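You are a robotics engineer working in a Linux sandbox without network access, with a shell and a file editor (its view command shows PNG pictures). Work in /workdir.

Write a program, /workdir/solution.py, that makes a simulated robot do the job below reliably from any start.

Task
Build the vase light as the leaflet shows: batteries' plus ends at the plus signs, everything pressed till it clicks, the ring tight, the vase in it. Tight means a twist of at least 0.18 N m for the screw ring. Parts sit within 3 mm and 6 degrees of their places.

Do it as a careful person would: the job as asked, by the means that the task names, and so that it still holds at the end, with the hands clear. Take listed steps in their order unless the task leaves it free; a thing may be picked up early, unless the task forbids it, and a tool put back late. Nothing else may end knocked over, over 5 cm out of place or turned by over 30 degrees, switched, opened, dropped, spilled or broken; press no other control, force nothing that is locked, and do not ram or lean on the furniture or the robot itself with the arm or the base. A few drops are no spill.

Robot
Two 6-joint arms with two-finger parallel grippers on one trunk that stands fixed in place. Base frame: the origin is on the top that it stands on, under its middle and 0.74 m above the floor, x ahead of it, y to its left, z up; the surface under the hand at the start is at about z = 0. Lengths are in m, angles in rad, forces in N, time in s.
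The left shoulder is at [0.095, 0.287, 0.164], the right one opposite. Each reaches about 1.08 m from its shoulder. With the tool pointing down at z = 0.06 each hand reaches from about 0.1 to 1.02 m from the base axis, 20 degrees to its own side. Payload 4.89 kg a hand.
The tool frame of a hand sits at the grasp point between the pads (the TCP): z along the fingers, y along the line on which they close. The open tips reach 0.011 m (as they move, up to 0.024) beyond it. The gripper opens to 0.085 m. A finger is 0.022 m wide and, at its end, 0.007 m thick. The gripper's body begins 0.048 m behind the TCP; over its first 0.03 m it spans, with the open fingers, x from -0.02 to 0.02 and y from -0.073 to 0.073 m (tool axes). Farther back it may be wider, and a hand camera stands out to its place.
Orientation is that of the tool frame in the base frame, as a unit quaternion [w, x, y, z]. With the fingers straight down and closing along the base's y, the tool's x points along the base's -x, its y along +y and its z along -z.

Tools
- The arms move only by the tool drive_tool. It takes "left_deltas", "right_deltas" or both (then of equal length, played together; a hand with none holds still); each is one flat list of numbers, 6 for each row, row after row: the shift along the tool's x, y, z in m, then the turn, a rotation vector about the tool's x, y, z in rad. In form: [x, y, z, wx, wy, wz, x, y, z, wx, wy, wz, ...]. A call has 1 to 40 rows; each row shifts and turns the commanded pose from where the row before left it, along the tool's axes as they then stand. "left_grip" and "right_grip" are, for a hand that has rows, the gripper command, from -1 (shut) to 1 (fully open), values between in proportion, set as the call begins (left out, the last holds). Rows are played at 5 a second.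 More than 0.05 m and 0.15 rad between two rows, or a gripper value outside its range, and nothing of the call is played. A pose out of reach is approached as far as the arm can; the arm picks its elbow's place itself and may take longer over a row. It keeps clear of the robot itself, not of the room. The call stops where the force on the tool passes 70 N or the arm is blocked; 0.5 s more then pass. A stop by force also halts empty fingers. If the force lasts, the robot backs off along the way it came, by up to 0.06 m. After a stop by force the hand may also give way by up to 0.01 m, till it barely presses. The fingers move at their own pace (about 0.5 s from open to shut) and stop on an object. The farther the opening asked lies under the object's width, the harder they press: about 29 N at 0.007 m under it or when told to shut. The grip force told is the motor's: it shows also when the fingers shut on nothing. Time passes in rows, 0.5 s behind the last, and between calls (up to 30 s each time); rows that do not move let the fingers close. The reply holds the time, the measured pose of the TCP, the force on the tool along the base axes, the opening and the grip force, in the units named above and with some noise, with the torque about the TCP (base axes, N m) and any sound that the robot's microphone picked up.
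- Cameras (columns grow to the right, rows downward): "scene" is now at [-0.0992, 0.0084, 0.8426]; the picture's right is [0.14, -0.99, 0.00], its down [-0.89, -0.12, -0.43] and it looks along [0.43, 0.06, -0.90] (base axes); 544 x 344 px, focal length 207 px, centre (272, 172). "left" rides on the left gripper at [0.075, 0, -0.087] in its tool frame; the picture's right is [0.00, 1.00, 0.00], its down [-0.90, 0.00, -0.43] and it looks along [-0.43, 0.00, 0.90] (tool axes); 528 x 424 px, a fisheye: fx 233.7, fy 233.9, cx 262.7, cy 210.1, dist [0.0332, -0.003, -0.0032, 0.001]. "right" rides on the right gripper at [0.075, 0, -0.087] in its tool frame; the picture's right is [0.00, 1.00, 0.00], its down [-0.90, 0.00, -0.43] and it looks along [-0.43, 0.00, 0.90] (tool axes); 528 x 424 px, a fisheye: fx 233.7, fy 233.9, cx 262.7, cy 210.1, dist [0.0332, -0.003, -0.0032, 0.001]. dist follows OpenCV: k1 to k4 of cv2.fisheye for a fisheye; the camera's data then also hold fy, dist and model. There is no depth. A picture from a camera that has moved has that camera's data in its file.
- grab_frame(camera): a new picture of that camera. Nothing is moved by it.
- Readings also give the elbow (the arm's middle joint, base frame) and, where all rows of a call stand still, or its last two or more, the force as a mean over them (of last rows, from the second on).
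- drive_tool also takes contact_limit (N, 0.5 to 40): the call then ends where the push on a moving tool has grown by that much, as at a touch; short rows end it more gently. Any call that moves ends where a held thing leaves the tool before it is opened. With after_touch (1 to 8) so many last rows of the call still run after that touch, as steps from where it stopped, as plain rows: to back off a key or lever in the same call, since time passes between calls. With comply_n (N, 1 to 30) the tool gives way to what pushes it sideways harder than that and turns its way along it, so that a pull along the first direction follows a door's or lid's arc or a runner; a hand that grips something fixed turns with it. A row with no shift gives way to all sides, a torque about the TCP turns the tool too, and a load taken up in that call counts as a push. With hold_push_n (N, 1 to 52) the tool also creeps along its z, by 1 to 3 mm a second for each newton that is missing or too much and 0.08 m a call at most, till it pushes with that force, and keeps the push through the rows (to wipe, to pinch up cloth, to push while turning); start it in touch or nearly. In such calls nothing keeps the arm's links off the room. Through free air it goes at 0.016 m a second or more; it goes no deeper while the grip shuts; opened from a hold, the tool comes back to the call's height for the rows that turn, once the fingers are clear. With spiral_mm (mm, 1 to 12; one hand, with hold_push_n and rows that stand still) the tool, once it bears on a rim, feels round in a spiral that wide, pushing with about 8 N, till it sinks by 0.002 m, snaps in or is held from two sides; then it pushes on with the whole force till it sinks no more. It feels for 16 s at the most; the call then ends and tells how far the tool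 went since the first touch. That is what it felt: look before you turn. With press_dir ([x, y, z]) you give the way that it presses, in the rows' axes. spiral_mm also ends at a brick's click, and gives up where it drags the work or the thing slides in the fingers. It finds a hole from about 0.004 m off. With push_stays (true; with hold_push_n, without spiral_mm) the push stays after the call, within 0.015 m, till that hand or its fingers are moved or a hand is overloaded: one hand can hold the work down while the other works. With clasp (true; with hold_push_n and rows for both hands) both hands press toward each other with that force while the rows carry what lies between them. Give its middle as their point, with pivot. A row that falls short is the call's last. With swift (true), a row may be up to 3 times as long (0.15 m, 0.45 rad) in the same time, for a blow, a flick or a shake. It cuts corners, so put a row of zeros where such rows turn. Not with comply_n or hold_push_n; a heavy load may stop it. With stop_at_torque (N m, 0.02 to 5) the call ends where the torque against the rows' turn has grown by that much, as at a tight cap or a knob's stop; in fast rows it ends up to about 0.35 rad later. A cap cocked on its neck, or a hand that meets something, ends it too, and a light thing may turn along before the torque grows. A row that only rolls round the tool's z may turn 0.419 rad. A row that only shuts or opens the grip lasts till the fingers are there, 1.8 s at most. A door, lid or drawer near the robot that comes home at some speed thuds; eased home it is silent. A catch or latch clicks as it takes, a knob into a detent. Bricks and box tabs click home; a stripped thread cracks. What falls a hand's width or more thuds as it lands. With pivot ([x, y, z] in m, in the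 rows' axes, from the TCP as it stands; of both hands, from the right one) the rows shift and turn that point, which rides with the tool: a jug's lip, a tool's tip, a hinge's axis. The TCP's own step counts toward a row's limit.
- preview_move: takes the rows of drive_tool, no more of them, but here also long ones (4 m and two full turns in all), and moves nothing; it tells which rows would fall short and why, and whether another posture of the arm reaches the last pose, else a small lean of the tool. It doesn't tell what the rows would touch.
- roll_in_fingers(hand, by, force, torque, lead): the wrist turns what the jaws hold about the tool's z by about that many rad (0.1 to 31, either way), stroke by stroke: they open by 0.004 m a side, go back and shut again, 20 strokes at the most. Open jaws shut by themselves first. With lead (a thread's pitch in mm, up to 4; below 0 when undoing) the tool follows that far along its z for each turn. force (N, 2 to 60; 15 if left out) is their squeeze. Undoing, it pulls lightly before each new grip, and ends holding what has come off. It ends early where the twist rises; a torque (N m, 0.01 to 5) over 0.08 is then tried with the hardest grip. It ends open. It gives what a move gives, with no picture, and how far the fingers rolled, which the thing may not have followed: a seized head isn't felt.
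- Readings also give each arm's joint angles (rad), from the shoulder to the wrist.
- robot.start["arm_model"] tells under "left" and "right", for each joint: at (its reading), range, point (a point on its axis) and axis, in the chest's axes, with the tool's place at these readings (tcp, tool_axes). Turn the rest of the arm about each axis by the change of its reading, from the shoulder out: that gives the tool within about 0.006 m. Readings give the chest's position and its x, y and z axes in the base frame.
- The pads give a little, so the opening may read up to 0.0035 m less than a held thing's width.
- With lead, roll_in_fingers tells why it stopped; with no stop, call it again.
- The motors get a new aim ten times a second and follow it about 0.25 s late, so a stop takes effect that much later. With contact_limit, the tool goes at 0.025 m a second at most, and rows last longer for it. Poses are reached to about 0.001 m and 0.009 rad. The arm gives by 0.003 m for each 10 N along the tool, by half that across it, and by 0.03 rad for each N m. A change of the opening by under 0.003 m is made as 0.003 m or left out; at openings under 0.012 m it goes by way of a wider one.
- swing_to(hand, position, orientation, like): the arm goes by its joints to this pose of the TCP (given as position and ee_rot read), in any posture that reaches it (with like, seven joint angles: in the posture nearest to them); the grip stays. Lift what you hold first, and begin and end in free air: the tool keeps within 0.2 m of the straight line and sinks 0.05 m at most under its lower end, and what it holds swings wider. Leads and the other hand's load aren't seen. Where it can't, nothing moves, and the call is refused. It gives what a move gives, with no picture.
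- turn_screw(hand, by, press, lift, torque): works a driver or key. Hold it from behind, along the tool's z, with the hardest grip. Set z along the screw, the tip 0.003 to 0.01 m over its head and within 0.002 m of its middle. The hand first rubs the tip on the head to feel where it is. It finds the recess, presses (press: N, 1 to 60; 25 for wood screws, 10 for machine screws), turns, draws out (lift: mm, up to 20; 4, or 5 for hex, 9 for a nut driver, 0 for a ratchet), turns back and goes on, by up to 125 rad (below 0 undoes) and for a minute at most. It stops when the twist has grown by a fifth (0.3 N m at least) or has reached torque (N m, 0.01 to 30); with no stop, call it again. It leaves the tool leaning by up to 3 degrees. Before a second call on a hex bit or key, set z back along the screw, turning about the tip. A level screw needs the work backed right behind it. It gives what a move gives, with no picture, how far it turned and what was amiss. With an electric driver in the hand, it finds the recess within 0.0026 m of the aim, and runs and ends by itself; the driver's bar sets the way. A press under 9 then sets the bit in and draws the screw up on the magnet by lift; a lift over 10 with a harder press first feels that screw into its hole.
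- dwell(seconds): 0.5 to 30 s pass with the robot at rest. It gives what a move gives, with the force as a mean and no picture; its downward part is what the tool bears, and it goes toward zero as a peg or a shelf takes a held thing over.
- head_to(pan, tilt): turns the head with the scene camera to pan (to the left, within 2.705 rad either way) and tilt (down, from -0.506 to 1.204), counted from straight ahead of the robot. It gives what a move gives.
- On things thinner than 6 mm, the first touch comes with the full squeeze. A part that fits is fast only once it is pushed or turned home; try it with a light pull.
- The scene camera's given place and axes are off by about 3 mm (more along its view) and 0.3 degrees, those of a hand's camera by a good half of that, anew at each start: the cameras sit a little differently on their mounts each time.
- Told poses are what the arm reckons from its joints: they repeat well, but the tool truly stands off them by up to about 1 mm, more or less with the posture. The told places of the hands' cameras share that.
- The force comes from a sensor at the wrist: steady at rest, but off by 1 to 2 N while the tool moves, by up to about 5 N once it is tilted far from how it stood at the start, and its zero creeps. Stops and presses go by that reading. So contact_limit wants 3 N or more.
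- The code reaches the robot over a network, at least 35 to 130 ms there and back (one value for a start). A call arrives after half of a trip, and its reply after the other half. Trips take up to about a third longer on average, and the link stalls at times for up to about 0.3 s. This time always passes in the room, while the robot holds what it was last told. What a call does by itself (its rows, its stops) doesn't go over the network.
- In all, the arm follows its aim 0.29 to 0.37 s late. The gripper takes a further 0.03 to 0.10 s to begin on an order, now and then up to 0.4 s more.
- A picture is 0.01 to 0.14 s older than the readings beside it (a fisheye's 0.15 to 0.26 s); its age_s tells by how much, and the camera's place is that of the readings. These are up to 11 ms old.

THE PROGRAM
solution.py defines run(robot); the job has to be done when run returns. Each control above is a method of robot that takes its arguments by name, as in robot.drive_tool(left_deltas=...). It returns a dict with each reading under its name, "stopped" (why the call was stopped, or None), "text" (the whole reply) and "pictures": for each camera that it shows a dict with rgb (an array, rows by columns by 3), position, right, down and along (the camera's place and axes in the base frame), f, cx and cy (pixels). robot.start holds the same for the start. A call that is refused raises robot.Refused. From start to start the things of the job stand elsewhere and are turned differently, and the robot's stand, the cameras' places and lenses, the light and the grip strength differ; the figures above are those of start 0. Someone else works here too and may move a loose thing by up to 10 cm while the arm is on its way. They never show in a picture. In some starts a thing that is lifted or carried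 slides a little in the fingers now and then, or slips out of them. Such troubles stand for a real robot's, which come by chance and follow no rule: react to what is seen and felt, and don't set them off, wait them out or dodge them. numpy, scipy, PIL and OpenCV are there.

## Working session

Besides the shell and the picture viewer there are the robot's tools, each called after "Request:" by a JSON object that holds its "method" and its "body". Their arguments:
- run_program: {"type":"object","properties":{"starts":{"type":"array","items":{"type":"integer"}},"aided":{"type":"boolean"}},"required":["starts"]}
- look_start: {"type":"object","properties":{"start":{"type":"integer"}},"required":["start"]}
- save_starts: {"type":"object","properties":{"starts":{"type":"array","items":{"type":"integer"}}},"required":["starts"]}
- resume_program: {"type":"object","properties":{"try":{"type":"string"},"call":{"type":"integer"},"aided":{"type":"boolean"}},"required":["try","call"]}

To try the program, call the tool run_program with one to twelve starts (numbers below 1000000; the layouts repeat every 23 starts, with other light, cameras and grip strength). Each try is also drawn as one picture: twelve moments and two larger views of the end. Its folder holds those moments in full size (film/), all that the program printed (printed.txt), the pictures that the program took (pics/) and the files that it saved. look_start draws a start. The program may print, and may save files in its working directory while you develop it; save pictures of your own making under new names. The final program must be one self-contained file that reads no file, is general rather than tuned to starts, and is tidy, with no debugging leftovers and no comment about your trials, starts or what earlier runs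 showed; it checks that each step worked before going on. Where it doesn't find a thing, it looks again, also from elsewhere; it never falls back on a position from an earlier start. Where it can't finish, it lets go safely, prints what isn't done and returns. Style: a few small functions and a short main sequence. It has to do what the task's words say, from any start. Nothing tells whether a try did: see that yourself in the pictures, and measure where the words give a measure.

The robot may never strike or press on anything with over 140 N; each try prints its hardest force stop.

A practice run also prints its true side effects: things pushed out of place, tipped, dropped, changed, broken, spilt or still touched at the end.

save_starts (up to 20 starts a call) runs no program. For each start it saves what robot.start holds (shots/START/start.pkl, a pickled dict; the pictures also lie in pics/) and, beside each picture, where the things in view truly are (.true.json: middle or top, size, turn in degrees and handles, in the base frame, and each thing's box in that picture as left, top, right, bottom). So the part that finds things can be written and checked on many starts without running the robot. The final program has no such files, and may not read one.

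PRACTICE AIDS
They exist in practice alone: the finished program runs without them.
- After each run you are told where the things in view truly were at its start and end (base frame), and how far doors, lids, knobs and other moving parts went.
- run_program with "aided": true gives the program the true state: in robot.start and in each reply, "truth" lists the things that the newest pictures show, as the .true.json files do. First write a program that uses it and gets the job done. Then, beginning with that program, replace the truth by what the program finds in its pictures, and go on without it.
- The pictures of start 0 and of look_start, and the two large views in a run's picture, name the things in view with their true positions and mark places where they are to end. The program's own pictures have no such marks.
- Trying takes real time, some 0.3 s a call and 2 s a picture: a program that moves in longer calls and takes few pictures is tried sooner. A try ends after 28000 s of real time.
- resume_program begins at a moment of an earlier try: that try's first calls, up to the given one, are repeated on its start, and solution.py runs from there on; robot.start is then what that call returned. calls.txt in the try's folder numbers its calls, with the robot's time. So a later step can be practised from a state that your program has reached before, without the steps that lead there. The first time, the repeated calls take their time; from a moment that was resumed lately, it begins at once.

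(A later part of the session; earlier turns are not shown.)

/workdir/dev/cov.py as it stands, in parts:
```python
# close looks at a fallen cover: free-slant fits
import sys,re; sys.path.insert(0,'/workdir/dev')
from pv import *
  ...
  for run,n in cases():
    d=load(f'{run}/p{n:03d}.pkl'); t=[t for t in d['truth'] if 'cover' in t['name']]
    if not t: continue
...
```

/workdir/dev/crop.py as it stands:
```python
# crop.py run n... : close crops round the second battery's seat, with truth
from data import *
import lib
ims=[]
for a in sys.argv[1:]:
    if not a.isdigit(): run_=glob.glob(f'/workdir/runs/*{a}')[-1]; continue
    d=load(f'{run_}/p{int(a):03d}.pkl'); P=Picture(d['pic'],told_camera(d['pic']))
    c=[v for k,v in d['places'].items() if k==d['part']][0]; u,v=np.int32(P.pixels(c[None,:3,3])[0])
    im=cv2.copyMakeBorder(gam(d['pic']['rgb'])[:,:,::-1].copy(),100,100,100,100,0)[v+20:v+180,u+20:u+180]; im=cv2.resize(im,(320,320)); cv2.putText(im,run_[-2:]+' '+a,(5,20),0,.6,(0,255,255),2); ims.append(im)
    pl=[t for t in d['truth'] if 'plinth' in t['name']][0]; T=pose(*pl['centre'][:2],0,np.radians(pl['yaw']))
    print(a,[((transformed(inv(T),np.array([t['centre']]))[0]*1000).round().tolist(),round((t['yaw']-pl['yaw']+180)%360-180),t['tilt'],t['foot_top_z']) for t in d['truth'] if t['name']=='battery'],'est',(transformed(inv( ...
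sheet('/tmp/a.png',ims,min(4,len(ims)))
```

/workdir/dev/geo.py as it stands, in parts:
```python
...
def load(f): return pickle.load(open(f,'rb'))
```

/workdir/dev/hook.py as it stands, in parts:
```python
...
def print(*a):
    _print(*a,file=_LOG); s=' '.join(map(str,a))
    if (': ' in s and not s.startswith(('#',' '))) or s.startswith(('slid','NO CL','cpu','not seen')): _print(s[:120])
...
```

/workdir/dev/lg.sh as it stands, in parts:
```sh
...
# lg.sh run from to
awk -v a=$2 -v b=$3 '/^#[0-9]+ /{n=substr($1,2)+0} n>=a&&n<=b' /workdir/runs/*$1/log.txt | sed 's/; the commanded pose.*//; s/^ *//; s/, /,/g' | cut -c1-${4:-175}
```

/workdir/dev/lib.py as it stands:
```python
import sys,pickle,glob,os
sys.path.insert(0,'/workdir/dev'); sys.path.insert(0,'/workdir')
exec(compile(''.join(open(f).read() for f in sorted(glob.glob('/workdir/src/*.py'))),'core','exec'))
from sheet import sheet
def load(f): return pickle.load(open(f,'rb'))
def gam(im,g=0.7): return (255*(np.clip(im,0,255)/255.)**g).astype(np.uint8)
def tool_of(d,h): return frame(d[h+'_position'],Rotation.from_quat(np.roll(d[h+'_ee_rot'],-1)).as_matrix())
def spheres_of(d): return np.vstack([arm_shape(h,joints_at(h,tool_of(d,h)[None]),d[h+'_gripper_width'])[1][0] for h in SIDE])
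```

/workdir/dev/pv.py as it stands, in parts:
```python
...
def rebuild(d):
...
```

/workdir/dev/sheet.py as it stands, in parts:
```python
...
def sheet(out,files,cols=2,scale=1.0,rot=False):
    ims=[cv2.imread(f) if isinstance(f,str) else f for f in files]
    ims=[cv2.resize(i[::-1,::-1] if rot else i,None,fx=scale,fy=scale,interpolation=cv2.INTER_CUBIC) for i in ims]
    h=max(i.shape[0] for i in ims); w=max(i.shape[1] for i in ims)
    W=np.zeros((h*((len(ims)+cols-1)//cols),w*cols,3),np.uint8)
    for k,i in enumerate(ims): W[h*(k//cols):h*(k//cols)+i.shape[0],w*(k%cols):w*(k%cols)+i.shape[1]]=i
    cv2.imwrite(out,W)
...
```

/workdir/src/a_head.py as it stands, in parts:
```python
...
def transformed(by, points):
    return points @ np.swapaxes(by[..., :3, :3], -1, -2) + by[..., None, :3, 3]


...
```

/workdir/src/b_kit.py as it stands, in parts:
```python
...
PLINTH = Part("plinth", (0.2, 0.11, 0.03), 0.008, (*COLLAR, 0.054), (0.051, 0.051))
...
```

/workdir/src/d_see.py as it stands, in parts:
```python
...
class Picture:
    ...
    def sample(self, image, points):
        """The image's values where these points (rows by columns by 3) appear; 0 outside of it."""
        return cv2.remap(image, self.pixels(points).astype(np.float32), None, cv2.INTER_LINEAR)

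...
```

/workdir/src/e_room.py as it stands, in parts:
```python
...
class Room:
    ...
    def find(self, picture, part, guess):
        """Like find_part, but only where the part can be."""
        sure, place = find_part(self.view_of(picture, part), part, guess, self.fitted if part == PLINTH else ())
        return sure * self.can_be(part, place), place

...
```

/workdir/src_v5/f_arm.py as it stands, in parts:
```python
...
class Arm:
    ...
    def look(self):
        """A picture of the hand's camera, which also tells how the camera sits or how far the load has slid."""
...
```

Request:
{"method": "run_program", "body": {"starts": [324,326,327,330,332,333,336,337], "aided": true}}

```text
start 324: the program ran to its end; ended at 281 s after 172 calls; force stops 0; side effects: none; picture: runs/049_start324/film.png
truly, at the start (base frame, m): walnut plinth middle [0.179, -0.071, 0.021], turned -161.0 degrees; diffuser cap middle [0.162, -0.364, 0.008], turned 15.0 degrees; orange bud vase middle [0.355, -0.116, 0.058], turned -180.0 degrees; battery middle [0.214, 0.216, 0.015], turned -82.0 degrees; battery middle [0.22, 0.172, 0.015], turned -82.0 degrees; battery cover middle [0.326, 0.136, 0.01], turned 167.0 degrees; lamp puck middle [0.33, -0.3, 0.012], turned -126.0 degrees; screw ring middle [0.314, -0.369, 0.016], turned -177.0 degrees; leaflet middle [0.559, -0.285, 0.133], turned -78.0 degrees
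truly, at the end (base frame, m): walnut plinth middle [0.179, -0.071, 0.021], turned -161.0 degrees; diffuser cap middle [0.162, -0.364, 0.008], turned 15.0 degrees; orange bud vase middle [0.355, -0.116, 0.058], turned -180.0 degrees; battery middle [0.247, -0.061, 0.019], turned -161.0 degrees; battery middle [0.217, -0.071, 0.019], turned -161.0 degrees; battery cover middle [0.11, -0.006, 0.027], turned 70.0 degrees; lamp puck middle [0.33, -0.3, 0.012], turned -126.0 degrees; screw ring middle [0.314, -0.369, 0.016], turned -177.0 degrees; dimmer knob middle [0.078, 0.289, 0.009], turned 45.0 degrees; cell holder middle [0.217, 0.195, 0.006], turned -82.0 degrees
DROP:  [([0.193, -0.07, 0.04], 0)]
form: cover ->0 0.94 tilt 0 z30 true 0 off 1
form: cover ->0 0.95 tilt 0 z-0 true 0 off 1
RESULT:  [('battery cover', 0)]
DROP:  [([0.11, -0.006, 0.027], 24)]
battery cover: no hand gets at the battery cover
battery cover: no hand gets at the battery cover
battery cover: no hand gets at the battery cover
battery cover: the battery cover has fallen over
battery cover: no hand gets at the battery cover
battery cover: no hand gets at the battery cover
battery cover: no hand gets at the battery cover
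battery cover: the battery cover has fallen over
battery cover: no hand gets at the battery cover
battery cover: no hand gets at the battery cover
battery cover: the battery cover is not seen
battery cover: no hand gets at the battery cover
RESULT: failed battery cover
cpu 29.3

start 326: the program ran to its end; ended at 420 s after 248 calls; force stops 0; side effects: none; picture: runs/049_start326/film.png
truly, at the start (base frame, m): walnut plinth middle [0.248, -0.095, 0.021], turned -21.0 degrees; diffuser cap middle [0.414, -0.172, 0.008], turned 26.0 degrees; orange bud vase middle [0.393, -0.352, 0.058], turned 9.0 degrees; battery middle [0.217, 0.249, 0.015], turned -97.0 degrees; battery middle [0.212, 0.205, 0.015], turned -97.0 degrees; battery cover middle [0.2, 0.428, 0.01], turned -87.0 degrees; lamp puck middle [0.211, 0.053, 0.012], turned -147.0 degrees; screw ring middle [0.05, -0.129, 0.016], turned -169.0 degrees; dimmer knob middle [0.325, 0.402, 0.009], turned -62.0 degrees; leaflet middle [0.634, -0.122, 0.133], turned -99.0 degrees
truly, at the end (base frame, m): walnut plinth middle [0.248, -0.094, 0.021], turned -22.0 degrees; diffuser cap middle [0.414, -0.172, 0.008], turned 26.0 degrees; orange bud vase middle [0.393, -0.352, 0.058], turned 9.0 degrees; battery middle [0.189, -0.058, 0.019], turned -22.0 degrees; battery middle [0.219, -0.07, 0.019], turned -22.0 degrees; battery cover middle [0.204, -0.064, 0.037], turned -22.0 degrees; lamp puck middle [0.211, 0.053, 0.012], turned -147.0 degrees; screw ring middle [0.05, -0.129, 0.016], turned -169.0 degrees; dimmer knob middle [0.325, 0.402, 0.009], turned -62.0 degrees; cell holder middle [0.214, 0.228, 0.005], turned -97.0 degrees; leaflet middle [0.634, -0.122, 0.133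], turned -99.0 degrees
DROP:  [([0.241, 0.31, 0.015], 8)]
form: cover ->0 0.96 tilt 8 z6 true 8 off 1
RESULT:  [('battery cover', 8)]
DROP:  [([0.241, -0.079, 0.04], 0)]
form: cover ->0 0.95 tilt 0 z30 true 0 off 1
form: cover ->0 0.93 tilt 0 z-0 true 0 off 1
RESULT:  [('battery cover', 0)]
DROP:  [([0.139, 0.188, 0.015], 14)]
form: cover ->0 0.96 tilt 14 z5 true 14 off 2
form: cover ->0 0.96 tilt 14 z6 true 14 off 1
form: cover ->0 0.91 tilt 0 z-0 true 0 off 1
RESULT:  [('battery cover', 0)]
DROP:  [([0.151, 0.213, 0.017], 9)]
battery cover: the battery cover has fallen over
form: cover ->0 0.96 tilt 10 z7 true 9 off 1
form: cover ->0 0.94 tilt 9 z7 true 9 off 2
form: cover ->0 0.94 tilt 0 z-0 true 0 off 1
RESULT:  [('battery cover', 0)]
form: cover ->0 0.91 tilt 0 z-0 true 0 off 1
RESULT: seat True
cpu 13.7

start 327: the program ran to its end; ended at 1197 s after 715 calls; force stops 1, the hardest at 70 N; side effects: none; picture: runs/049_start327/film.png
truly, at the start (base frame, m): walnut plinth middle [0.325, 0.311, 0.021], turned -51.0 degrees; diffuser cap middle [0.316, 0.124, 0.008], turned 101.0 degrees; orange bud vase middle [0.207, -0.108, 0.058], turned 54.0 degrees; battery middle [0.429, 0.559, 0.015], turned -110.0 degrees; battery middle [0.414, 0.517, 0.015], turned -110.0 degrees; battery cover middle [0.242, 0.606, 0.01], turned -4.0 degrees; lamp puck middle [0.114, 0.215, 0.012], turned 172.0 degrees; screw ring middle [0.128, 0.014, 0.016], turned -178.0 degrees; dimmer knob middle [0.277, 0.493, 0.009], turned -161.0 degrees; cell holder middle [0.422, 0.539, 0.006], turned -110.0 degrees; leaflet middle [0.612, 0.182, 0.133], turned -77.0 degrees; corner post middle [0.285, -0.265, 0.054], turned -90.0 degrees
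truly, at the end (base frame, m): walnut plinth middle [0.36, 0.242, 0.021], turned -47.0 degrees; diffuser cap middle [0.307, 0.111, 0.008], turned 100.0 degrees; orange bud vase middle [0.207, -0.108, 0.058], turned 54.0 degrees; battery middle [0.34, 0.424, 0.007], turned 20.0 degrees; battery middle [0.333, 0.288, 0.019], turned -163.0 degrees; battery cover middle [0.309, 0.173, 0.021], turned 133.0 degrees; lamp puck middle [0.114, 0.215, 0.012], turned 172.0 degrees; screw ring middle [0.128, 0.014, 0.016], turned -178.0 degrees; dimmer knob middle [0.277, 0.493, 0.009], turned -161.0 degrees; cell holder middle [0.422, 0.539, 0.006], turned -110.0 degrees; leaflet middle [0.612, 0.182, 0.133], turned -77.0 degrees; corner post middle [0.285, -0.265, 0.054], turned -90.0 degrees
first battery: the first battery is not in the fingers
first battery: the first battery is not in the fingers
first battery: the first battery is not in the fingers
first battery: the first battery is not in the fingers
first battery: the first battery is not in the fingers
first battery: the first battery is not in the fingers
first battery: the first battery is not in the fingers
first battery: the first battery is not in the fingers
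first battery: the first battery is not in the fingers
first battery: the first battery is not in the fingers
first battery: the first battery is not in the fingers
first battery: the first battery is not in the fingers
second battery: the second battery does not go in
second battery: the second battery does not go in
second battery: the second battery does not go in
second battery: the second battery does not go in
second battery: the second battery is not in the fingers
second battery: the second battery does not go in
second battery: the second battery does not go in
second battery: the second battery does not go in
second battery: the second battery does not go in
second battery: the second battery is not in the fingers
second battery: the second battery does not go in
second battery: the second battery does not go in
DROP:  [([0.309, 0.173, 0.021], 30)]
battery cover: the battery cover is not seen
battery cover: the battery cover is not seen
battery cover: the battery cover is not seen
battery cover: the battery cover is not seen
form: cover ->0 0.54 tilt 11 z-7
battery cover: the fingers don't get down beside the battery cover
battery cover: the right hand did not arrive
form: cover ->0 0.46 tilt 0 z7
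battery cover: the fingers don't get down beside the battery cover
form: cover ->0 0.34 tilt 0 z11
battery cover: the right hand did not arrive
form: cover ->0 0.46 tilt 8 z6
battery cover: the fingers don't get down beside the battery cover
form: cover ->0 0.47 tilt 0 z0
battery cover: the fingers don't get down beside the battery cover
form: cover ->0 0.47 tilt 6 z11
battery cover: the battery cover is not in the fingers
battery cover: the battery cover is not seen
RESULT: failed battery cover
cpu 71.1

start 330: the program crashed; ended at 119 s after 64 calls; force stops 0; side effects: none; picture: runs/049_start330/film.png
truly, at the start (base frame, m): walnut plinth middle [0.192, -0.048, 0.021], turned 95.0 degrees; diffuser cap middle [0.298, -0.245, 0.008], turned -106.0 degrees; orange bud vase middle [0.3, -0.402, 0.058], turned -179.0 degrees; battery middle [0.336, 0.256, 0.015], turned -93.0 degrees; battery middle [0.334, 0.212, 0.015], turned -93.0 degrees; battery cover middle [0.221, 0.172, 0.01], turned -110.0 degrees; lamp puck middle [0.126, -0.232, 0.012], turned -93.0 degrees; screw ring middle [0.05, -0.172, 0.016], turned -112.0 degrees; dimmer knob middle [0.265, 0.34, 0.009], turned 165.0 degrees; leaflet middle [0.624, -0.115, 0.133], turned -98.0 degrees; cell holder middle [0.335, 0.235, 0.006], turned -93.0 degrees; corner post middle [0.285, -0.615, 0.054], turned -90.0 degrees
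truly, at the end (base frame, m): walnut plinth middle [0.192, -0.048, 0.021], turned 94.0 degrees; diffuser cap middle [0.298, -0.245, 0.008], turned -106.0 degrees; orange bud vase middle [0.3, -0.402, 0.058], turned -179.0 degrees; battery middle [0.182, -0.085, 0.019], turned 94.0 degrees; battery middle [0.185, -0.117, 0.019], turned 94.0 degrees; battery cover middle [0.216, 0.128, 0.01], turned -137.0 degrees; lamp puck middle [0.126, -0.232, 0.012], turned -93.0 degrees; screw ring middle [0.05, -0.172, 0.016], turned -112.0 degrees; dimmer knob middle [0.265, 0.34, 0.009], turned 165.0 degrees; cell holder middle [0.335, 0.235, 0.006], turned -93.0 degrees
drop: the battery cover is not in the fingers
Traceback (most recent call last):
  File "solution.py", line 1710, in run
    t=_time.process_time(); _core_run(_Spy(robot)); print('cpu',round(_time.process_time()-t,1))
                            ~~~~~~~~~^^^^^^^^^^^^^
  File "solution.py", line 1734, in _core_run
    arm=[a for a in arms if a.load][0]
        ~~~~~~~~~~~~~~~~~~~~~~~~~~~^^^
IndexError: list index out of range

start 332: the program ran to its end; ended at 437 s after 287 calls; force stops 0; side effects: none; picture: runs/049_start332/film.png
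truly, at the start (base frame, m): walnut plinth middle [0.397, 0.303, 0.021], turned 16.0 degrees; diffuser cap middle [0.194, 0.365, 0.008], turned -25.0 degrees; orange bud vase middle [0.282, 0.136, 0.058], turned -24.0 degrees; battery middle [0.618, 0.395, 0.015], turned -144.0 degrees; battery middle [0.582, 0.37, 0.015], turned -144.0 degrees; battery cover middle [0.612, 0.56, 0.01], turned 152.0 degrees; lamp puck middle [0.032, 0.125, 0.012], turned 8.0 degrees; screw ring middle [0.089, 0.273, 0.016], turned -88.0 degrees; dimmer knob middle [0.301, 0.503, 0.009], turned -23.0 degrees; leaflet middle [0.525, -0.01, 0.133], turned -132.0 degrees; cell holder middle [0.601, 0.383, 0.006], turned -144.0 degrees
truly, at the end (base frame, m): walnut plinth middle [0.397, 0.304, 0.021], turned 15.0 degrees; diffuser cap middle [0.194, 0.365, 0.008], turned -25.0 degrees; orange bud vase middle [0.282, 0.136, 0.058], turned -24.0 degrees; battery middle [0.359, 0.306, 0.019], turned 16.0 degrees; battery middle [0.328, 0.298, 0.019], turned 16.0 degrees; battery cover middle [0.343, 0.302, 0.037], turned -164.0 degrees; lamp puck middle [0.032, 0.125, 0.012], turned 8.0 degrees; screw ring middle [0.089, 0.273, 0.016], turned -88.0 degrees; dimmer knob middle [0.301, 0.503, 0.009], turned -23.0 degrees; cell holder middle [0.601, 0.383, 0.006], turned -144.0 degrees; leaflet middle [0.525, -0.01, 0.133], turned -132.0 degrees; corner post middle [-0.057, -0.106, 0.054], turned -135.0 degrees
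battery cover: the battery cover is not in the fingers
form: cover ->0 0.96 tilt 0 z-0 true 0 off 1
DROP:  [([0.384, 0.391, 0.01], 0)]
form: cover ->0 0.74 tilt 0 z13 true 0 off 13
battery cover: the battery cover is not in the fingers
form: cover ->0 0.59 tilt 14 z13 true 0 off 13
form: cover ->0 0.60 tilt 17 z15 true 0 off 16
form: cover ->0 0.89 tilt 0 z-0 true 0 off 1
form: cover ->0 0.63 tilt 16 z13 true 0 off 13
form: cover ->0 0.88 tilt 0 z-0 true 0 off 1
form: cover ->0 0.67 tilt 0 z12 true 0 off 12
battery cover: the battery cover is not in the fingers
form: cover ->0 0.58 tilt 8 z10 true 0 off 10
battery cover: the battery cover is not in the fingers
form: cover ->0 0.90 tilt 0 z-0 true 0 off 1
RESULT:  [('battery cover', 0)]
DROP:  [([0.448, 0.277, 0.046], 10)]
battery cover: the battery cover has fallen over
form: cover ->0 0.93 tilt 10 z37 true 10 off 1
form: cover ->0 0.92 tilt 10 z37 true 10 off 1
form: cover ->0 0.95 tilt 0 z-0 true 0 off 1
RESULT:  [('battery cover', 0)]
DROP:  [([0.398, 0.205, 0.01], 0)]
form: cover ->0 0.89 tilt 0 z-0 true 0 off 1
RESULT:  [('battery cover', 0)]
DROP:  [([0.383, 0.304, 0.04], 0)]
form: cover ->0 0.90 tilt 0 z30 true 0 off 1
form: cover ->0 0.94 tilt 0 z-0 true 0 off 1
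RESULT:  [('battery cover', 0)]
form: cover ->0 0.93 tilt 0 z-0 true 0 off 1
RESULT: seat True
cpu 20.2

start 333: the program ran to its end; ended at 494 s after 293 calls; force stops 0; side effects: none; picture: runs/049_start333/film.png
truly, at the start (base frame, m): walnut plinth middle [0.183, -0.095, 0.021], turned 29.0 degrees; diffuser cap middle [0.353, -0.071, 0.008], turned 121.0 degrees; orange bud vase middle [0.356, -0.31, 0.058], turned 142.0 degrees; battery middle [0.357, 0.225, 0.015], turned -86.0 degrees; battery middle [0.36, 0.181, 0.015], turned -86.0 degrees; battery cover middle [0.196, 0.269, 0.01], turned -11.0 degrees; lamp puck middle [0.413, -0.187, 0.012], turned -125.0 degrees; screw ring middle [0.245, -0.477, 0.016], turned -128.0 degrees; dimmer knob middle [0.461, 0.063, 0.009], turned -80.0 degrees; leaflet middle [0.605, -0.226, 0.133], turned -91.0 degrees; cell holder middle [0.358, 0.204, 0.006], turned -86.0 degrees
truly, at the end (base frame, m): walnut plinth middle [0.182, -0.095, 0.021], turned 28.0 degrees; orange bud vase middle [0.356, -0.31, 0.058], turned 142.0 degrees; battery middle [0.117, -0.116, 0.019], turned 28.0 degrees; battery middle [0.145, -0.101, 0.019], turned 28.0 degrees; battery cover middle [0.131, -0.108, 0.037], turned 28.0 degrees; lamp puck middle [0.421, -0.195, 0.012], turned -114.0 degrees; screw ring middle [0.245, -0.477, 0.016], turned -128.0 degrees; corner post middle [0.285, -0.815, 0.054], turned -90.0 degrees; corner post middle [0.285, -0.765, 0.054], turned -90.0 degrees; lantern roof middle [0.41, -0.77, 0.028], turned -90.0 degrees; corner post middle [0.285, -0.715, 0.054], turned -90.0 degrees; post holder middle [0.285, -0.74, 0.012], turned -90.0 degrees; corner post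 middle [0.285, -0.665, 0.054], turned -90.0 degrees; dome nut middle [0.208, -0.825, 0.009], turned -90.0 degrees; lantern base middle [0.315, -1.11, 0.061], turned -90.0 degrees; dome nut middle [0.208, -0.77, 0.009], turned -90.0 degrees
not seen battery cover
form: cover ->0 0.93 tilt 0 z0 true 0 off 1
form: cover ->0 0.94 tilt 0 z-0 true 0 off 1
DROP:  [([0.182, -0.077, 0.045], 13)]
form: cover ->0 0.95 tilt 13 z36 true 13 off 1
form: cover ->0 0.95 tilt 0 z0 true 0 off 1
RESULT:  [('battery cover', 0)]
DROP:  [([0.217, 0.129, 0.01], 0)]
form: cover ->0 0.94 tilt 0 z-0 true 0 off 1
RESULT:  [('battery cover', 0)]
DROP:  [([0.42, -0.021, 0.01], 180)]
battery cover: the battery cover has fallen over
form: cover ->2 0.96 tilt 0 z0 true 180 off 1
form: cover ->0 0.94 tilt 0 z0 true 0 off 1
RESULT:  [('battery cover', 0)]
DROP:  [([0.389, -0.178, 0.014], 163)]
battery cover: the battery cover has fallen over
form: cover ->2 0.91 tilt 17 z6 true 163 off 1
form: cover ->2 0.95 tilt 18 z6 true 163 off 1
form: cover ->2 0.96 tilt 0 z0 true 180 off 1
form: cover ->0 0.96 tilt 0 z-0 true 0 off 1
form: cover ->0 0.94 tilt 0 z-0 true 0 off 1
RESULT:  [('battery cover', 0)]
form: cover ->0 0.95 tilt 0 z-0 true 0 off 1
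RESULT: seat True
cpu 18.0

start 336: the program crashed; ended at 224 s after 132 calls; force stops 0; side effects: none; picture: runs/049_start336/film.png
truly, at the start (base frame, m): walnut plinth middle [0.347, 0.206, 0.021], turned -135.0 degrees; diffuser cap middle [0.203, 0.133, 0.008], turned -125.0 degrees; orange bud vase middle [0.071, 0.115, 0.058], turned 80.0 degrees; battery middle [0.668, 0.399, 0.015], turned -100.0 degrees; battery middle [0.66, 0.356, 0.015], turned -100.0 degrees; battery cover middle [0.257, 0.394, 0.01], turned 81.0 degrees; lamp puck middle [0.122, 0.02, 0.012], turned -137.0 degrees; screw ring middle [0.186, 0.31, 0.016], turned 128.0 degrees; dimmer knob middle [0.53, 0.596, 0.009], turned -16.0 degrees; leaflet middle [0.483, 0.002, 0.133], turned -140.0 degrees; cell holder middle [0.664, 0.379, 0.006], turned -100.0 degrees
truly, at the end (base frame, m): walnut plinth middle [0.347, 0.206, 0.021], turned -135.0 degrees; diffuser cap middle [0.203, 0.133, 0.008], turned -125.0 degrees; orange bud vase middle [0.071, 0.115, 0.058], turned 80.0 degrees; battery middle [0.381, 0.224, 0.019], turned -135.0 degrees; battery middle [0.403, 0.246, 0.019], turned -134.0 degrees; battery cover middle [0.457, 0.402, 0.011], turned 10.0 degrees; lamp puck middle [0.122, 0.02, 0.012], turned -137.0 degrees; screw ring middle [0.186, 0.31, 0.016], turned 128.0 degrees; dimmer knob middle [0.53, 0.596, 0.009], turned -16.0 degrees; leaflet middle [0.483, 0.002, 0.133], turned -140.0 degrees; cell holder middle [0.664, 0.379, 0.006], turned -100.0 degrees
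DROP:  [([0.273, 0.269, 0.024], 23)]
battery cover: the battery cover has fallen over
form: cover ->0 0.89 tilt 23 z14 true 23 off 1
form: cover ->0 0.93 tilt 23 z14 true 23 off 1
form: cover ->0 0.91 tilt 0 z-0 true 0 off 1
RESULT:  [('battery cover', 0)]
DROP:  [([0.448, 0.33, 0.01], 0)]
form: cover ->0 0.94 tilt 0 z-0 true 0 off 1
RESULT:  [('battery cover', 0)]
drop: the battery cover is not in the fingers
Traceback (most recent call last):
  File "solution.py", line 1710, in run
    t=_time.process_time(); _core_run(_Spy(robot)); print('cpu',round(_time.process_time()-t,1))
                            ~~~~~~~~~^^^^^^^^^^^^^
  File "solution.py", line 1734, in _core_run
    arm=[a for a in arms if a.load][0]
        ~~~~~~~~~~~~~~~~~~~~~~~~~~~^^^
IndexError: list index out of range

start 337: the program crashed; ended at 116 s after 63 calls; force stops 0; side effects: none; picture: runs/049_start337/film.png
truly, at the start (base frame, m): walnut plinth middle [0.342, 0.338, 0.021], turned 148.0 degrees; diffuser cap middle [0.056, 0.103, 0.008], turned -130.0 degrees; orange bud vase middle [0.338, 0.107, 0.058], turned -160.0 degrees; battery middle [0.493, 0.432, 0.015], turned -96.0 degrees; battery middle [0.488, 0.388, 0.015], turned -96.0 degrees; battery cover middle [0.584, 0.51, 0.01], turned 57.0 degrees; lamp puck middle [0.252, 0.046, 0.012], turned 179.0 degrees; screw ring middle [0.171, 0.299, 0.016], turned 102.0 degrees; dimmer knob middle [0.437, 0.691, 0.009], turned 164.0 degrees; leaflet middle [0.482, 0.012, 0.133], turned -139.0 degrees; cell holder middle [0.491, 0.411, 0.006], turned -96.0 degrees
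truly, at the end (base frame, m): walnut plinth middle [0.342, 0.338, 0.021], turned 148.0 degrees; diffuser cap middle [0.056, 0.103, 0.008], turned -130.0 degrees; orange bud vase middle [0.338, 0.107, 0.058], turned -160.0 degrees; battery middle [0.367, 0.309, 0.019], turned 149.0 degrees; battery middle [0.394, 0.292, 0.019], turned 148.0 degrees; battery cover middle [0.429, 0.486, 0.013], turned 145.0 degrees; lamp puck middle [0.252, 0.046, 0.012], turned 179.0 degrees; screw ring middle [0.171, 0.299, 0.016], turned 102.0 degrees; dimmer knob middle [0.437, 0.691, 0.009], turned 164.0 degrees; cell holder middle [0.491, 0.411, 0.006], turned -96.0 degrees; leaflet middle [0.482, 0.012, 0.133], turned -139.0 degrees; corner post middle [-0.057, -0.106, 0.054], turned -135.0 degrees
drop: the battery cover is not in the fingers
Traceback (most recent call last):
  File "solution.py", line 1710, in run
    t=_time.process_time(); _core_run(_Spy(robot)); print('cpu',round(_time.process_time()-t,1))
                            ~~~~~~~~~^^^^^^^^^^^^^
  File "solution.py", line 1734, in _core_run
    arm=[a for a in arms if a.load][0]
        ~~~~~~~~~~~~~~~~~~~~~~~~~~~^^^
IndexError: list index out of range
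```

```bash
cd /workdir; r=049_start327; n=$(grep -n "not in the fingers" runs/$r/log.txt | head -1 | cut -d: -f1); sed -n "$((n-6)),$((n+62))p" runs/$r/log.txt | sed 's/; the commanded pose.*//; s/^ *//; s/, /,/g' | grep -v "move<home_in\|settle<" | cut -c1-170
```

```text
seen pli(0.6 -1.1 0.5d) cap(-0.6 0.1) kno(1.5 2.0)
#45 pic right plinth ['home_in','over_seat','seat']
in hand battery [ 0.7 -0.2 21.2] tilt 11 size [0.014,0.05,0.014] [0.055,0.072]
seen pli(0.6 -0.6 0.5d)
first battery: the first battery is not in the fingers
#47 t90 r rise<back_off n5 [0.3234,0.3011,0.1999] F [0.1,0.3,-0.8] w 0.0 27.4
#48 t94 r travel<look_at<search n16 [0.3432,0.2662,0.2996] F [0.0,0.2,-0.2] w 0.0852 0.1
#49 pic right first battery ['look_at','search']
seen bat(-1.2 -2.3 0.8d) pli(-1.2 -1.4 0.5d) rin(-1.8 -2.3) puc(1.6 0.7) cap(0.8 1.6) kno(2.3 0.1) bat+NEW[0.331 0.289 0.021](1.7 2.3 -0.8d)
#50 t97 r travel<home_in<come_over n5 [0.3437,0.2504,0.1987] F [0.1,-0.3,0.0] w 0.0268 0.0
#51 pic right first battery ['home_in','come_over','take']
seen pli(-0.6 -0.9 0.5d) puc(1.2 0.6) bat(1.4 1.4 -0.7d)
#53 pic right first battery ['home_in','come_over','take']
seen pli(-0.1 -0.4 0.5d) bat(0.7 1.0 -1.5d)
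#55 t102 r grasp<take<fetch n1 [0.3328,0.2876,0.0867] F [0.1,-0.3,-0.3] w 0.02 0.1
#57 t106 r feel<lower<grasp n12 [0.3305,0.2966,0.0427] F [-0.3,-0.5,2.3] w 0.0196 0.2
#58 t107 r grasp<take<fetch n1 [0.3304,0.297,0.0489] F [-0.6,0.1,13.8] w 0.0 10.7
first battery: the first battery is not in the fingers
#59 t108 r rise<back_off n6 [0.3305,0.2961,0.1431] F [0.2,0.1,0.0] w 0.0 0.1 stopped in row 3 (right hand): the held thing left the tool
#60 t110 r travel<look_at<search n6 [0.3308,0.2568,0.2997] F [0.1,0.2,-0.3] w 0.0848 0.1
#61 pic right first battery ['look_at','search']
seen pli(-1.6 -0.2 0.6d) puc(1.2 -0.4) cap(2.3 1.0) bat+NEW[0.332 0.29  0.021](-2.6 -1.1 178.7d)
#62 t113 r travel<home_in<come_over n5 [0.3435,0.2514,0.1993] F [0.2,-0.4,0.4] w 0.0268 0.1
#63 pic right first battery ['home_in','come_over','take']
seen pli(-0.8 -0.6 0.6d) puc(1.0 0.4) bat(-1.8 -1.1 179.6d)
#65 pic right first battery ['home_in','come_over','take']
seen pli(-0.1 -0.5 0.5d) bat(-0.9 -1.3 179.3d)
#67 t118 r grasp<take<fetch n1 [0.3318,0.288,0.0867] F [0.3,-0.3,-0.1] w 0.0196 0.2
#71 t125 r feel<lower<grasp n12 [0.3351,0.279,0.0476] F [0.6,-0.4,0.7] w 0.0196 0.1 stopped in row 12 (right hand): the force on the tool changed by as much as was asked
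#72 t126 r feel<lower<grasp n2 [0.3352,0.279,0.0476] F [0.3,-0.6,0.7] w 0.0196 0.8 stopped in row 2 (right hand): the force on the tool changed by as much as was asked
#73 t127 r grasp<take<fetch n1 [0.3352,0.279,0.0496] F [0.1,-0.4,-0.2] w 0.0196 0.2
#74 t128 r grasp<take<fetch n1 [0.3352,0.2791,0.0496] F [0.3,-0.5,-0.1] w 0.0 26.5
first battery: the first battery is not in the fingers
#75 t130 r rise<back_off n6 [0.3351,0.2785,0.1999] F [0.0,-0.2,-0.1] w 0.0 25.9
#76 t131 r travel<look_at<search n5 [0.3353,0.2392,0.3003] F [0.1,0.6,-0.5] w 0.0852 0.0
#77 pic right first battery ['look_at','search']
seen pli(-1.4 -0.6 0.5d) puc(1.5 0.2) cap(1.7 1.3) bat+NEW[0.332 0.289 0.021](-2.0 -1.3 178.9d)
#78 t134 r travel<home_in<come_over n5 [0.3438,0.2503,0.199] F [-0.1,-0.2,0.5] w 0.0272 0.0
#79 pic right first battery ['home_in','come_over','take']
seen pli(-0.9 -0.6 0.4d) puc(1.0 0.1) bat(-1.8 -1.2 179.3d)
#81 pic right first battery ['home_in','come_over','take']
seen pli(0.0 -0.4 0.5d) bat(-1.0 -1.2 178.9d)
#83 t138 r grasp<take<fetch n1 [0.3318,0.2883,0.0865] F [0.5,-0.2,-0.1] w 0.02 0.0
#87 t145 r feel<lower<grasp n12 [0.3296,0.297,0.0424] F [-0.3,-1.1,1.9] w 0.02 0.1
#88 t147 r grasp<take<fetch n1 [0.3305,0.2973,0.0441] F [2.0,0.3,3.9] w 0.0124 31.9
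#89 t148 r lift<fetch n4 [0.3296,0.2971,0.0504] F [0.4,0.0,-0.3] w 0.0 26.8 stopped in row 3 (right hand): the held thing left the tool
#90 t149 r move<lift<fetch n6 [0.3309,0.2976,0.1922] F [0.2,0.2,-0.4] w 0.0 26.1
first battery: the first battery is not in the fingers
#91 t151 r rise<back_off n3 [0.3308,0.2976,0.1995] F [0.0,-0.1,-0.6] w 0.0 27.2
#92 t152 r travel<look_at<search n5 [0.3312,0.2572,0.2997] F [0.1,0.2,-0.2] w 0.0852 0.2
#93 pic right first battery ['look_at','search']
seen pli(-1.1 -0.1 0.4d) puc(0.7 -0.6) cap(2.1 0.3) bat+NEW[0.333 0.29  0.021](-2.2 -0.7 179.2d)
#94 t155 r travel<home_in<come_over n5 [0.344,0.2509,0.199] F [0.2,-0.2,-0.1] w 0.0272 0.0
#95 pic right first battery ['home_in','come_over','take']
```

```bash
cd /workdir; r=049_start327; grep -n -B0 "^#\(2[0-9]\|3[0-9]\|4[0-6]\) \|in hand" runs/$r/log.txt | head -40 | sed 's/; the commanded pose.*//; s/^[0-9]*: *//; s/, /,/g' | grep -v "move<home_in<come\|settle<" | cut -c1-170; cd dev; export OMP_NUM_THREADS=1 OPENBLAS_NUM_THREADS=1; python3 crop.py 049_start327 45 53 65 81; python3 - <<'EOF'
from data import *
for f in ['053','065','081']:
    d=load(f'/workdir/runs/049_start327/p{f}.pkl'); print([t for t in d['truth'] if t['name'] in('battery','walnut plinth')])
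EOF
```

```text
#20 t38 l travel<set_down<fetch n21 [0.259,0.1953,0.1784] F [-0.1,0.6,-0.2] w 0.014 33.0
#21 t40 l move<set_down<fetch n5 [0.2592,0.1949,0.063] F [-0.3,0.0,0.3] w 0.014 32.9
#22 t43 l feel<lower<set_down n16 [0.2598,0.1945,0.0286] F [0.6,-0.2,1.7] w 0.014 33.0 stopped in row 14 (left hand): the force on the tool changed by as much as was aske
#23 t44 l feel<lower<set_down n5 [0.2598,0.1945,0.0286] F [-0.1,0.3,1.2] w 0.014 32.5 stopped in row 2 (left hand): the force on the tool changed by as much as was asked
#24 t45 l release<set_down<fetch n1 [0.2598,0.1945,0.0286] F [-0.1,0.0,0.5] w 0.02 0.0
#25 t47 l move<release<set_down n6 [0.2589,0.1948,0.1782] F [-0.3,0.7,-0.4] w 0.02 0.1
#26 t53 l stand_aside<travel<home_in n24 [0.0097,0.8515,0.2329] F [0.9,0.7,0.6] w 0.02 0.0
#27 t60 r travel<home_in<come_over n32 [0.2226,0.1761,0.1759] F [0.2,-0.3,0.4] w 0.0268 0.1
#28 pic right first battery ['home_in','come_over','take']
--
#31 pic right first battery ['home_in','come_over','take']
--
#36 t72 r feel<lower<grasp n12 [0.2587,0.1941,0.0287] F [-0.4,-0.2,0.1] w 0.0268 0.1
#37 t73 r grasp<take<fetch n1 [0.2587,0.1941,0.0288] F [-0.1,-0.3,0.3] w 0.014 33.7
#38 t75 r move<lift<fetch n6 [0.2589,0.1944,0.1778] F [0.1,-0.4,-0.6] w 0.014 32.9
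#39 t78 l stand_aside<travel<home_in n11 [-0.2849,0.6851,0.233] F [0.0,0.1,-0.7] w 0.02 0.0
#40 t83 r travel<home_in<over_seat n25 [0.3229,0.3969,0.1904] F [0.0,-0.7,-0.4] w 0.014 32.6
#41 pic right plinth ['home_in','over_seat','seat']
in hand battery [ 0.6  0.6 21.4] tilt 11 size [0.014,0.05,0.014] [0.161,0.177]
--
#42 t85 r travel<home_in<over_seat n4 [0.3536,0.3272,0.1902] F [-0.2,0.2,-0.5] w 0.014 32.9
#43 pic right plinth ['home_in','over_seat','seat']
in hand battery [ 0.5  0.1 21.2] tilt 11 size [0.014,0.05,0.014] [0.16,0.177]
--
#44 t87 r move<home_in<over_seat n5 [0.3525,0.3276,0.0852] F [0.1,-0.4,-0.4] w 0.014 32.9
#45 pic right plinth ['home_in','over_seat','seat']
in hand battery [ 0.7 -0.2 21.2] tilt 11 size [0.014,0.05,0.014] [0.055,0.072]
--
#46 t89 r move<home_in<over_seat n3 [0.3233,0.301,0.0856] F [0.2,0.2,0.0] w 0.0 26.6 stopped in row 3 (right hand): the held thing left the tool
--
in hand battery [ 0.1 -0.2 20.8] tilt 11 size [0.014,0.05,0.014] [0.16,0.177]
--
in hand battery [ 0.6  0.1 21. ] tilt 11 size [0.014,0.05,0.014] [0.055,0.072]
in hand battery [41.8 16.1 65.8] tilt 101 size [0.014,0.05,0.014] [0.011,0.027]
45 [([-189.0, 263.0, 15.0], -62, 11, [0.007, 0.023]), ([-68.0, 50.0, 64.0], 1, 11, [0.055, 0.072])] est [ 1. -1.  0.]
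53 [([-189.0, 263.0, 15.0], -62, 11, [0.007, 0.023]), ([-51.0, 11.0, 19.0], 67, 84, [0.011, 0.027])] est [-53.  10.  19.]
65 [([-189.0, 263.0, 15.0], -62, 11, [0.007, 0.023]), ([-51.0, 11.0, 19.0], -114, 100, [0.011, 0.027])] est [-53.  11.  19.]
81 [([-189.0, 263.0, 15.0], -62, 11, [0.007, 0.023]), ([-51.0, 11.0, 19.0], -114, 100, [0.011, 0.027])] est [-53.  10.  19.]
[{'name': 'walnut plinth', 'centre': [0.36, 0.243, 0.021], 'size': [0.2, 0.11, 0.042], 'yaw': -48.0, 'tilt': 0, 'foot_top_z': [0.0, 0.042]}, {'name': 'battery', 'centre': [0.429, 0.559, 0.015], 'size': [0.014, 0.05, 0.014], 'yaw': -110.0, 'tilt': 11, 'foot_top_z': [0.007, 0.023]}, {'name': 'battery', 'centre': [0.334, 0.288, 0.019], 'size': [0.014, 0.05, 0.014], 'yaw': 19.0, 'tilt': 84, 'foot_top_z': [0.011, 0.027]}]
[{'name': 'walnut plinth', 'centre': [0.36, 0.243, 0.021], 'size': [0.2, 0.11, 0.042], 'yaw': -48.0, 'tilt': 0, 'foot_top_z': [0.0, 0.042]}, {'name': 'battery', 'centre': [0.429, 0.559, 0.015], 'size': [0.014, 0.05, 0.014], 'yaw': -110.0, 'tilt': 11, 'foot_top_z': [0.007, 0.023]}, {'name': 'battery', 'centre': [0.334, 0.288, 0.019], 'size': [0.014, 0.05, 0.014], 'yaw': -162.0, 'tilt': 100, 'foot_top_z': [0.011, 0.027]}]
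[{'name': 'walnut plinth', 'centre': [0.36, 0.243, 0.021], 'size': [0.2, 0.11, 0.042], 'yaw': -48.0, 'tilt': 0, 'foot_top_z': [0.0, 0.042]}, {'name': 'battery', 'centre': [0.429, 0.559, 0.015], 'size': [0.014, 0.05, 0.014], 'yaw': -110.0, 'tilt': 11, 'foot_top_z': [0.007, 0.023]}, {'name': 'battery', 'centre': [0.334, 0.288, 0.019], 'size': [0.014, 0.05, 0.014], 'yaw': -162.0, 'tilt': 100, 'foot_top_z': [0.011, 0.027]}]
```

View /tmp/a.png

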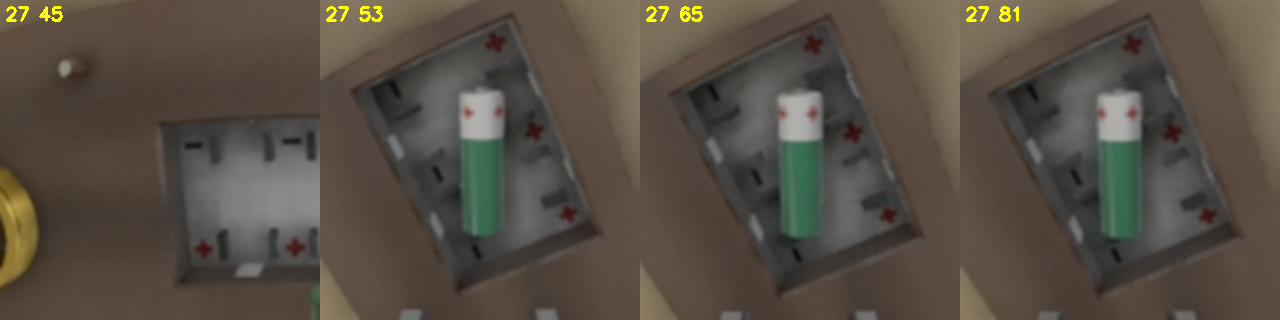

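```bash
cd /workdir/dev; export OMP_NUM_THREADS=1 OPENBLAS_NUM_THREADS=1; cat > /tmp/t.py <<'EOF'
import sys,re; sys.path.insert(0,'/workdir/dev')
from pv import *
ims=[]
for run,n in [('049_start327',53),('049_start327',45),('048_start330',None),('048_start333',None),('048_start332',None),('048_start326',None)]:
    run='/workdir/runs/'+run
    if n is None:
        n=[int(l.split()[0][1:]) for l in open(run+'/log.txt') if 'pic' in l and 'over_seat' in l][1]
    d=load(f'{run}/p{n:03d}.pkl'); room,arm=rebuild(d); P=arm.look(); pl=room.find(P,PLINTH,room.places[PLINTH])[1]
    print(transformed(inv(pl),P.camera[None,:3,3]).round(3))
    for z in (0.012,0.022):
        G=np.insert(np.dstack(np.mgrid[-.1:-.004:.00025,-.022:.046:.00025]),2,z,axis=2)
        im=gam(P.sample(np.float32(P.shot['rgb']),G@pl[:3,:3].T+pl[:3,3]),.55)[:,:,::-1].copy()
        for x in np.arange(-.09,0,.01): cv2.putText(im,f'{x*1000:.0f}',(0,int((x+.1)/.00025)+3),0,.3,(0,255,255),1); im[int(round((x+.1)/.00025)),20::4]=(0,255,255)
        for y in np.arange(-.018,.046,.01): cv2.putText(im,f'{y*1000-12:.0f}',(int((y+.022)/.00025)-6,10),0,.3,(0,255,255),1); im[14::4,int(round((y+.022)/.00025))]=(0,255,255)
        ims.append(im)
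sheet('/tmp/a.png',ims[::2]+ims[1::2],6)
EOF
python3 /tmp/t.py
```

```text
[[-0.08  0.03  0.18]]
[[-0.07 -0.02  0.17]]
[[-0.07  0.04  0.17]]
[[-0.07 -0.03  0.17]]
[[-0.07 -0.02  0.17]]
[[-0.07 -0.02  0.17]]
```

View /tmp/a.png

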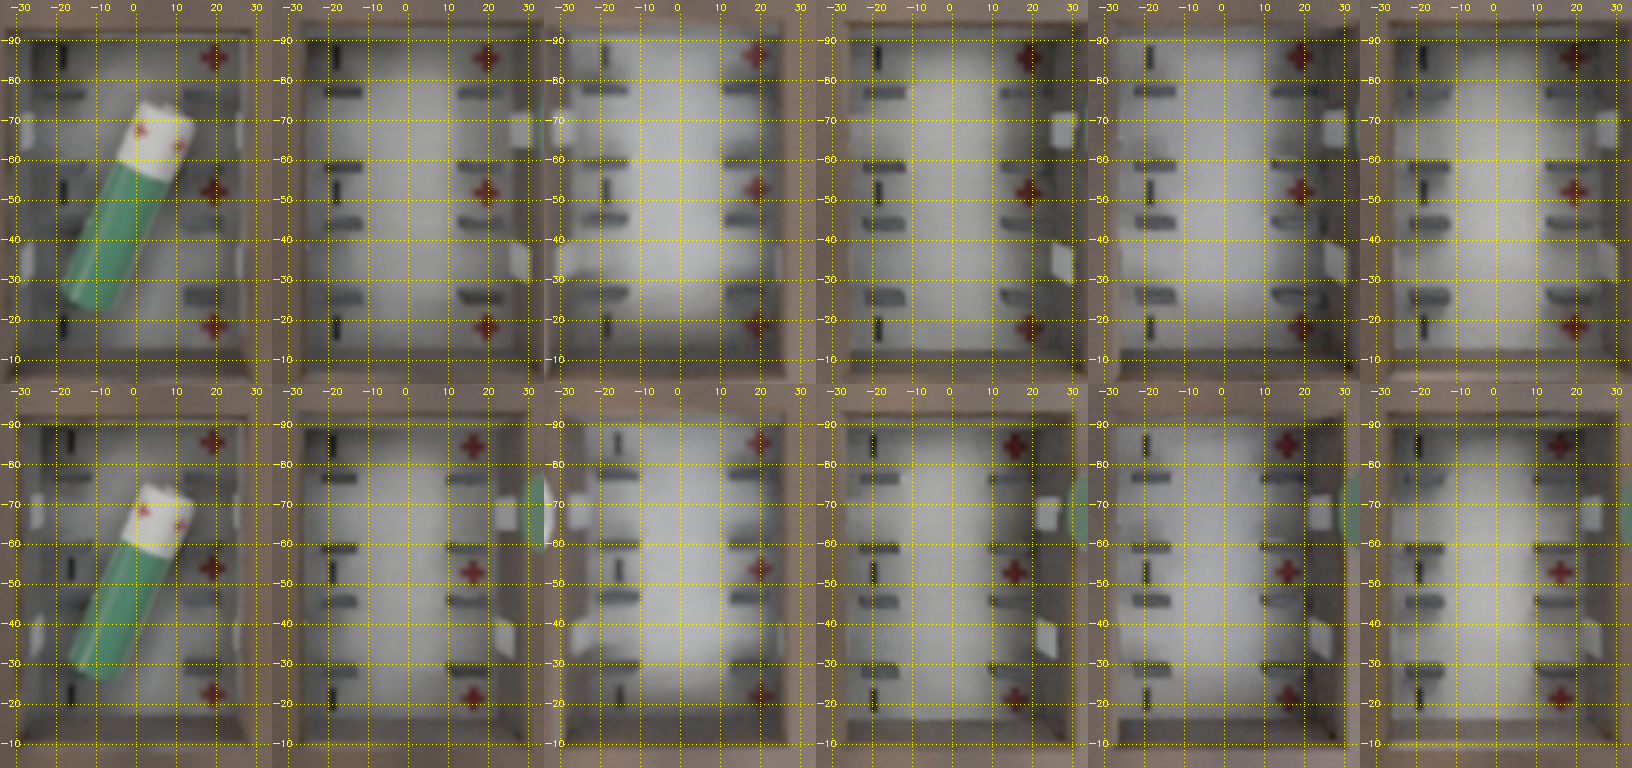

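```bash
cd /workdir; grep -B3 -A1 "70 N\|passed" runs/049_start327/log.txt | cut -c1-200 | head; for r in 049_start332 049_start327; do grep -B1 "^form: cover" runs/$r/log.txt | grep -v "^--" | paste - - | sed 's/pic.*\]//' | head -9; done; cd dev; export OMP_NUM_THREADS=1 OPENBLAS_NUM_THREADS=1; grep -A12 DROP /workdir/runs/049_start327/log.txt | grep pic; grep -A12 "DROP.*0.11," /workdir/runs/049_start324/log.txt | grep -A1 pic
```

```text
#640 t1071 r travel<home_in<come_over n15 [0.3867, -0.374, 0.172] F [0.2, -0.1, 0.2] w 0.0432 0.1
#641 pic right battery cover ['home_in', 'come_over', 'take']
      seen cov
#642 t1073 r move<home_in<come_over n5 [0.3946, -0.3742, 0.0751] F [0.2, 0.1, 0.4] w 0.046 0.0 stops so far: 1, the hardest at 70 N stopped in row 5 (right hand): the force on the tool passed its limi
battery cover: the right hand did not arrive
#643 t1075 r rise<back_off<get n6 [0.3947, -0.3741, 0.2001] F [0.5, -0.3, -0.3] w 0.046 0.0 stops so far: 1, the hardest at 70 N
#644 t1081 r travel<home_in<come_over n27 [0.3932, -0.3339, 0.1795] F [0.0, -0.2, 0.0] w 0.0432 0.1 stops so far: 1, the hardest at 70 N
#645 pic right battery cover ['home_in', 'come_over', 'take']
      seen cov(-436.6 285.7 49.1d)!WRONG
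#646 t1083 r move<home_in<come_over n5 [0.3956, -0.3166, 0.0762] F [0.2, -0.4, 0.4] w 0.0432 0.1 stops so far: 1, the hardest at 70 N
#68 	form: cover ->0 0.96 tilt 0 z-0 true 0 off 1
#86 	form: cover ->0 0.74 tilt 0 z13 true 0 off 13
#98 	form: cover ->0 0.59 tilt 14 z13 true 0 off 13
#105 	form: cover ->0 0.60 tilt 17 z15 true 0 off 16
#110 	form: cover ->0 0.89 tilt 0 z-0 true 0 off 1
#115 	form: cover ->0 0.63 tilt 16 z13 true 0 off 13
#120 	form: cover ->0 0.88 tilt 0 z-0 true 0 off 1
#127 	form: cover ->0 0.67 tilt 0 z12 true 0 off 12
#140 	form: cover ->0 0.58 tilt 8 z10 true 0 off 10
#630 	form: cover ->0 0.54 tilt 11 z-7
#647 	form: cover ->0 0.46 tilt 0 z7
#658 	form: cover ->0 0.34 tilt 0 z11
#667 	form: cover ->0 0.46 tilt 8 z6
#678 	form: cover ->0 0.47 tilt 0 z0
#687 	form: cover ->0 0.47 tilt 6 z11
#533 pic right battery cover ['look_at', 'search', 'fetch']
#535 pic right battery cover ['look_at', 'search', 'fetch']
#537 pic right battery cover ['look_at', 'search', 'fetch']
#539 pic right battery cover ['look_at', 'search', 'fetch']
#104 pic right battery cover ['look_at', 'search', 'fetch']
      seen pli(0.8 -0.3 -0.7d) vas(1.0 0.2) puc(-0.5 -2.1) rin(1.8 -2.4)
--
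#106 pic right battery cover ['look_at', 'search', 'fetch']
      seen pli(0.8 -0.1 -0.7d) vas(1.2 0.5) rin(1.5 -1.6) puc(-0.2 -1.9)
--
#108 pic right battery cover ['look_at', 'search', 'fetch']
      seen pli(0.8 0.1 -0.6d) vas(0.2 1.1) puc(-0.1 -2.0) cov+NEW[ 0.11  -0.008  0.   ](-2.1 -0.8 -179.6d)
--
#110 pic right battery cover ['look_at', 'search', 'fetch']
```

```bash
cd /workdir/dev; export OMP_NUM_THREADS=1 OPENBLAS_NUM_THREADS=1; grep -B1 "cov+NEW" /workdir/runs/049_start327/log.txt | tail -8 | cut -c1-150; python3 pv.py 049_start327 533 630 049_start332 86 98 049_start324 108 110
```

```text
#5 pic left None ['look_at', 'survey']
      seen cov+NEW[0.243 0.605 0.   ](0.7 -0.5 179.5d) bat+NEW[0.415 0.518 0.008](0.3 0.9 0.6d) bat+NEW[0.43  0.559 0.008](0.6 0.1 0.9d)
--
#626 pic right battery cover ['look_at', 'search', 'fetch']
      seen vas(-1.8 0.7) rin(2.6 2.6) puc(2.2 2.4) cap(-1.6 3.6) cov+NEW[ 0.388 -0.339  0.   ](-428.0 291.7 47.4d)!WRONG
533 ['pli v1.00 s0.81 l0.78', 'vas v0.90 s0.65 l0.73', 'rin v0.39 s0.58 l0.88', 'puc v1.00 s0.89 l0.89', 'cap v1.00 s0.89 l0.89', 'bat v1.00 s0.91 l0.91', 'bat v0.07 s0.00 l0.60'] ['plinth', 'vase', 'puck', 'cap', 'battery']
630 ['cov v1.00 s0.36 l0.69'] ['cover']
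86 ['kno v1.00 s0.73 l0.73', 'pli v0.72 s0.50 l0.55', 'cov v1.00 s0.57 l0.78'] ['knob', 'plinth', 'cover']
98 ['kno v1.00 s0.73 l0.73', 'pli v0.72 s0.50 l0.54', 'cov v1.00 s0.57 l0.77'] ['knob', 'plinth', 'cover']
108 ['pli v1.00 s0.71 l0.77', 'vas v0.90 s0.63 l0.70', 'puc v1.00 s0.69 l0.74'] ['plinth', 'vase', 'puck']
110 ['pli v1.00 s0.66 l0.73', 'vas v0.28 s0.63 l0.84', 'puc v1.00 s0.58 l0.64', 'cap v1.00 s0.78 l0.78'] ['plinth', 'cap', 'puck']
```

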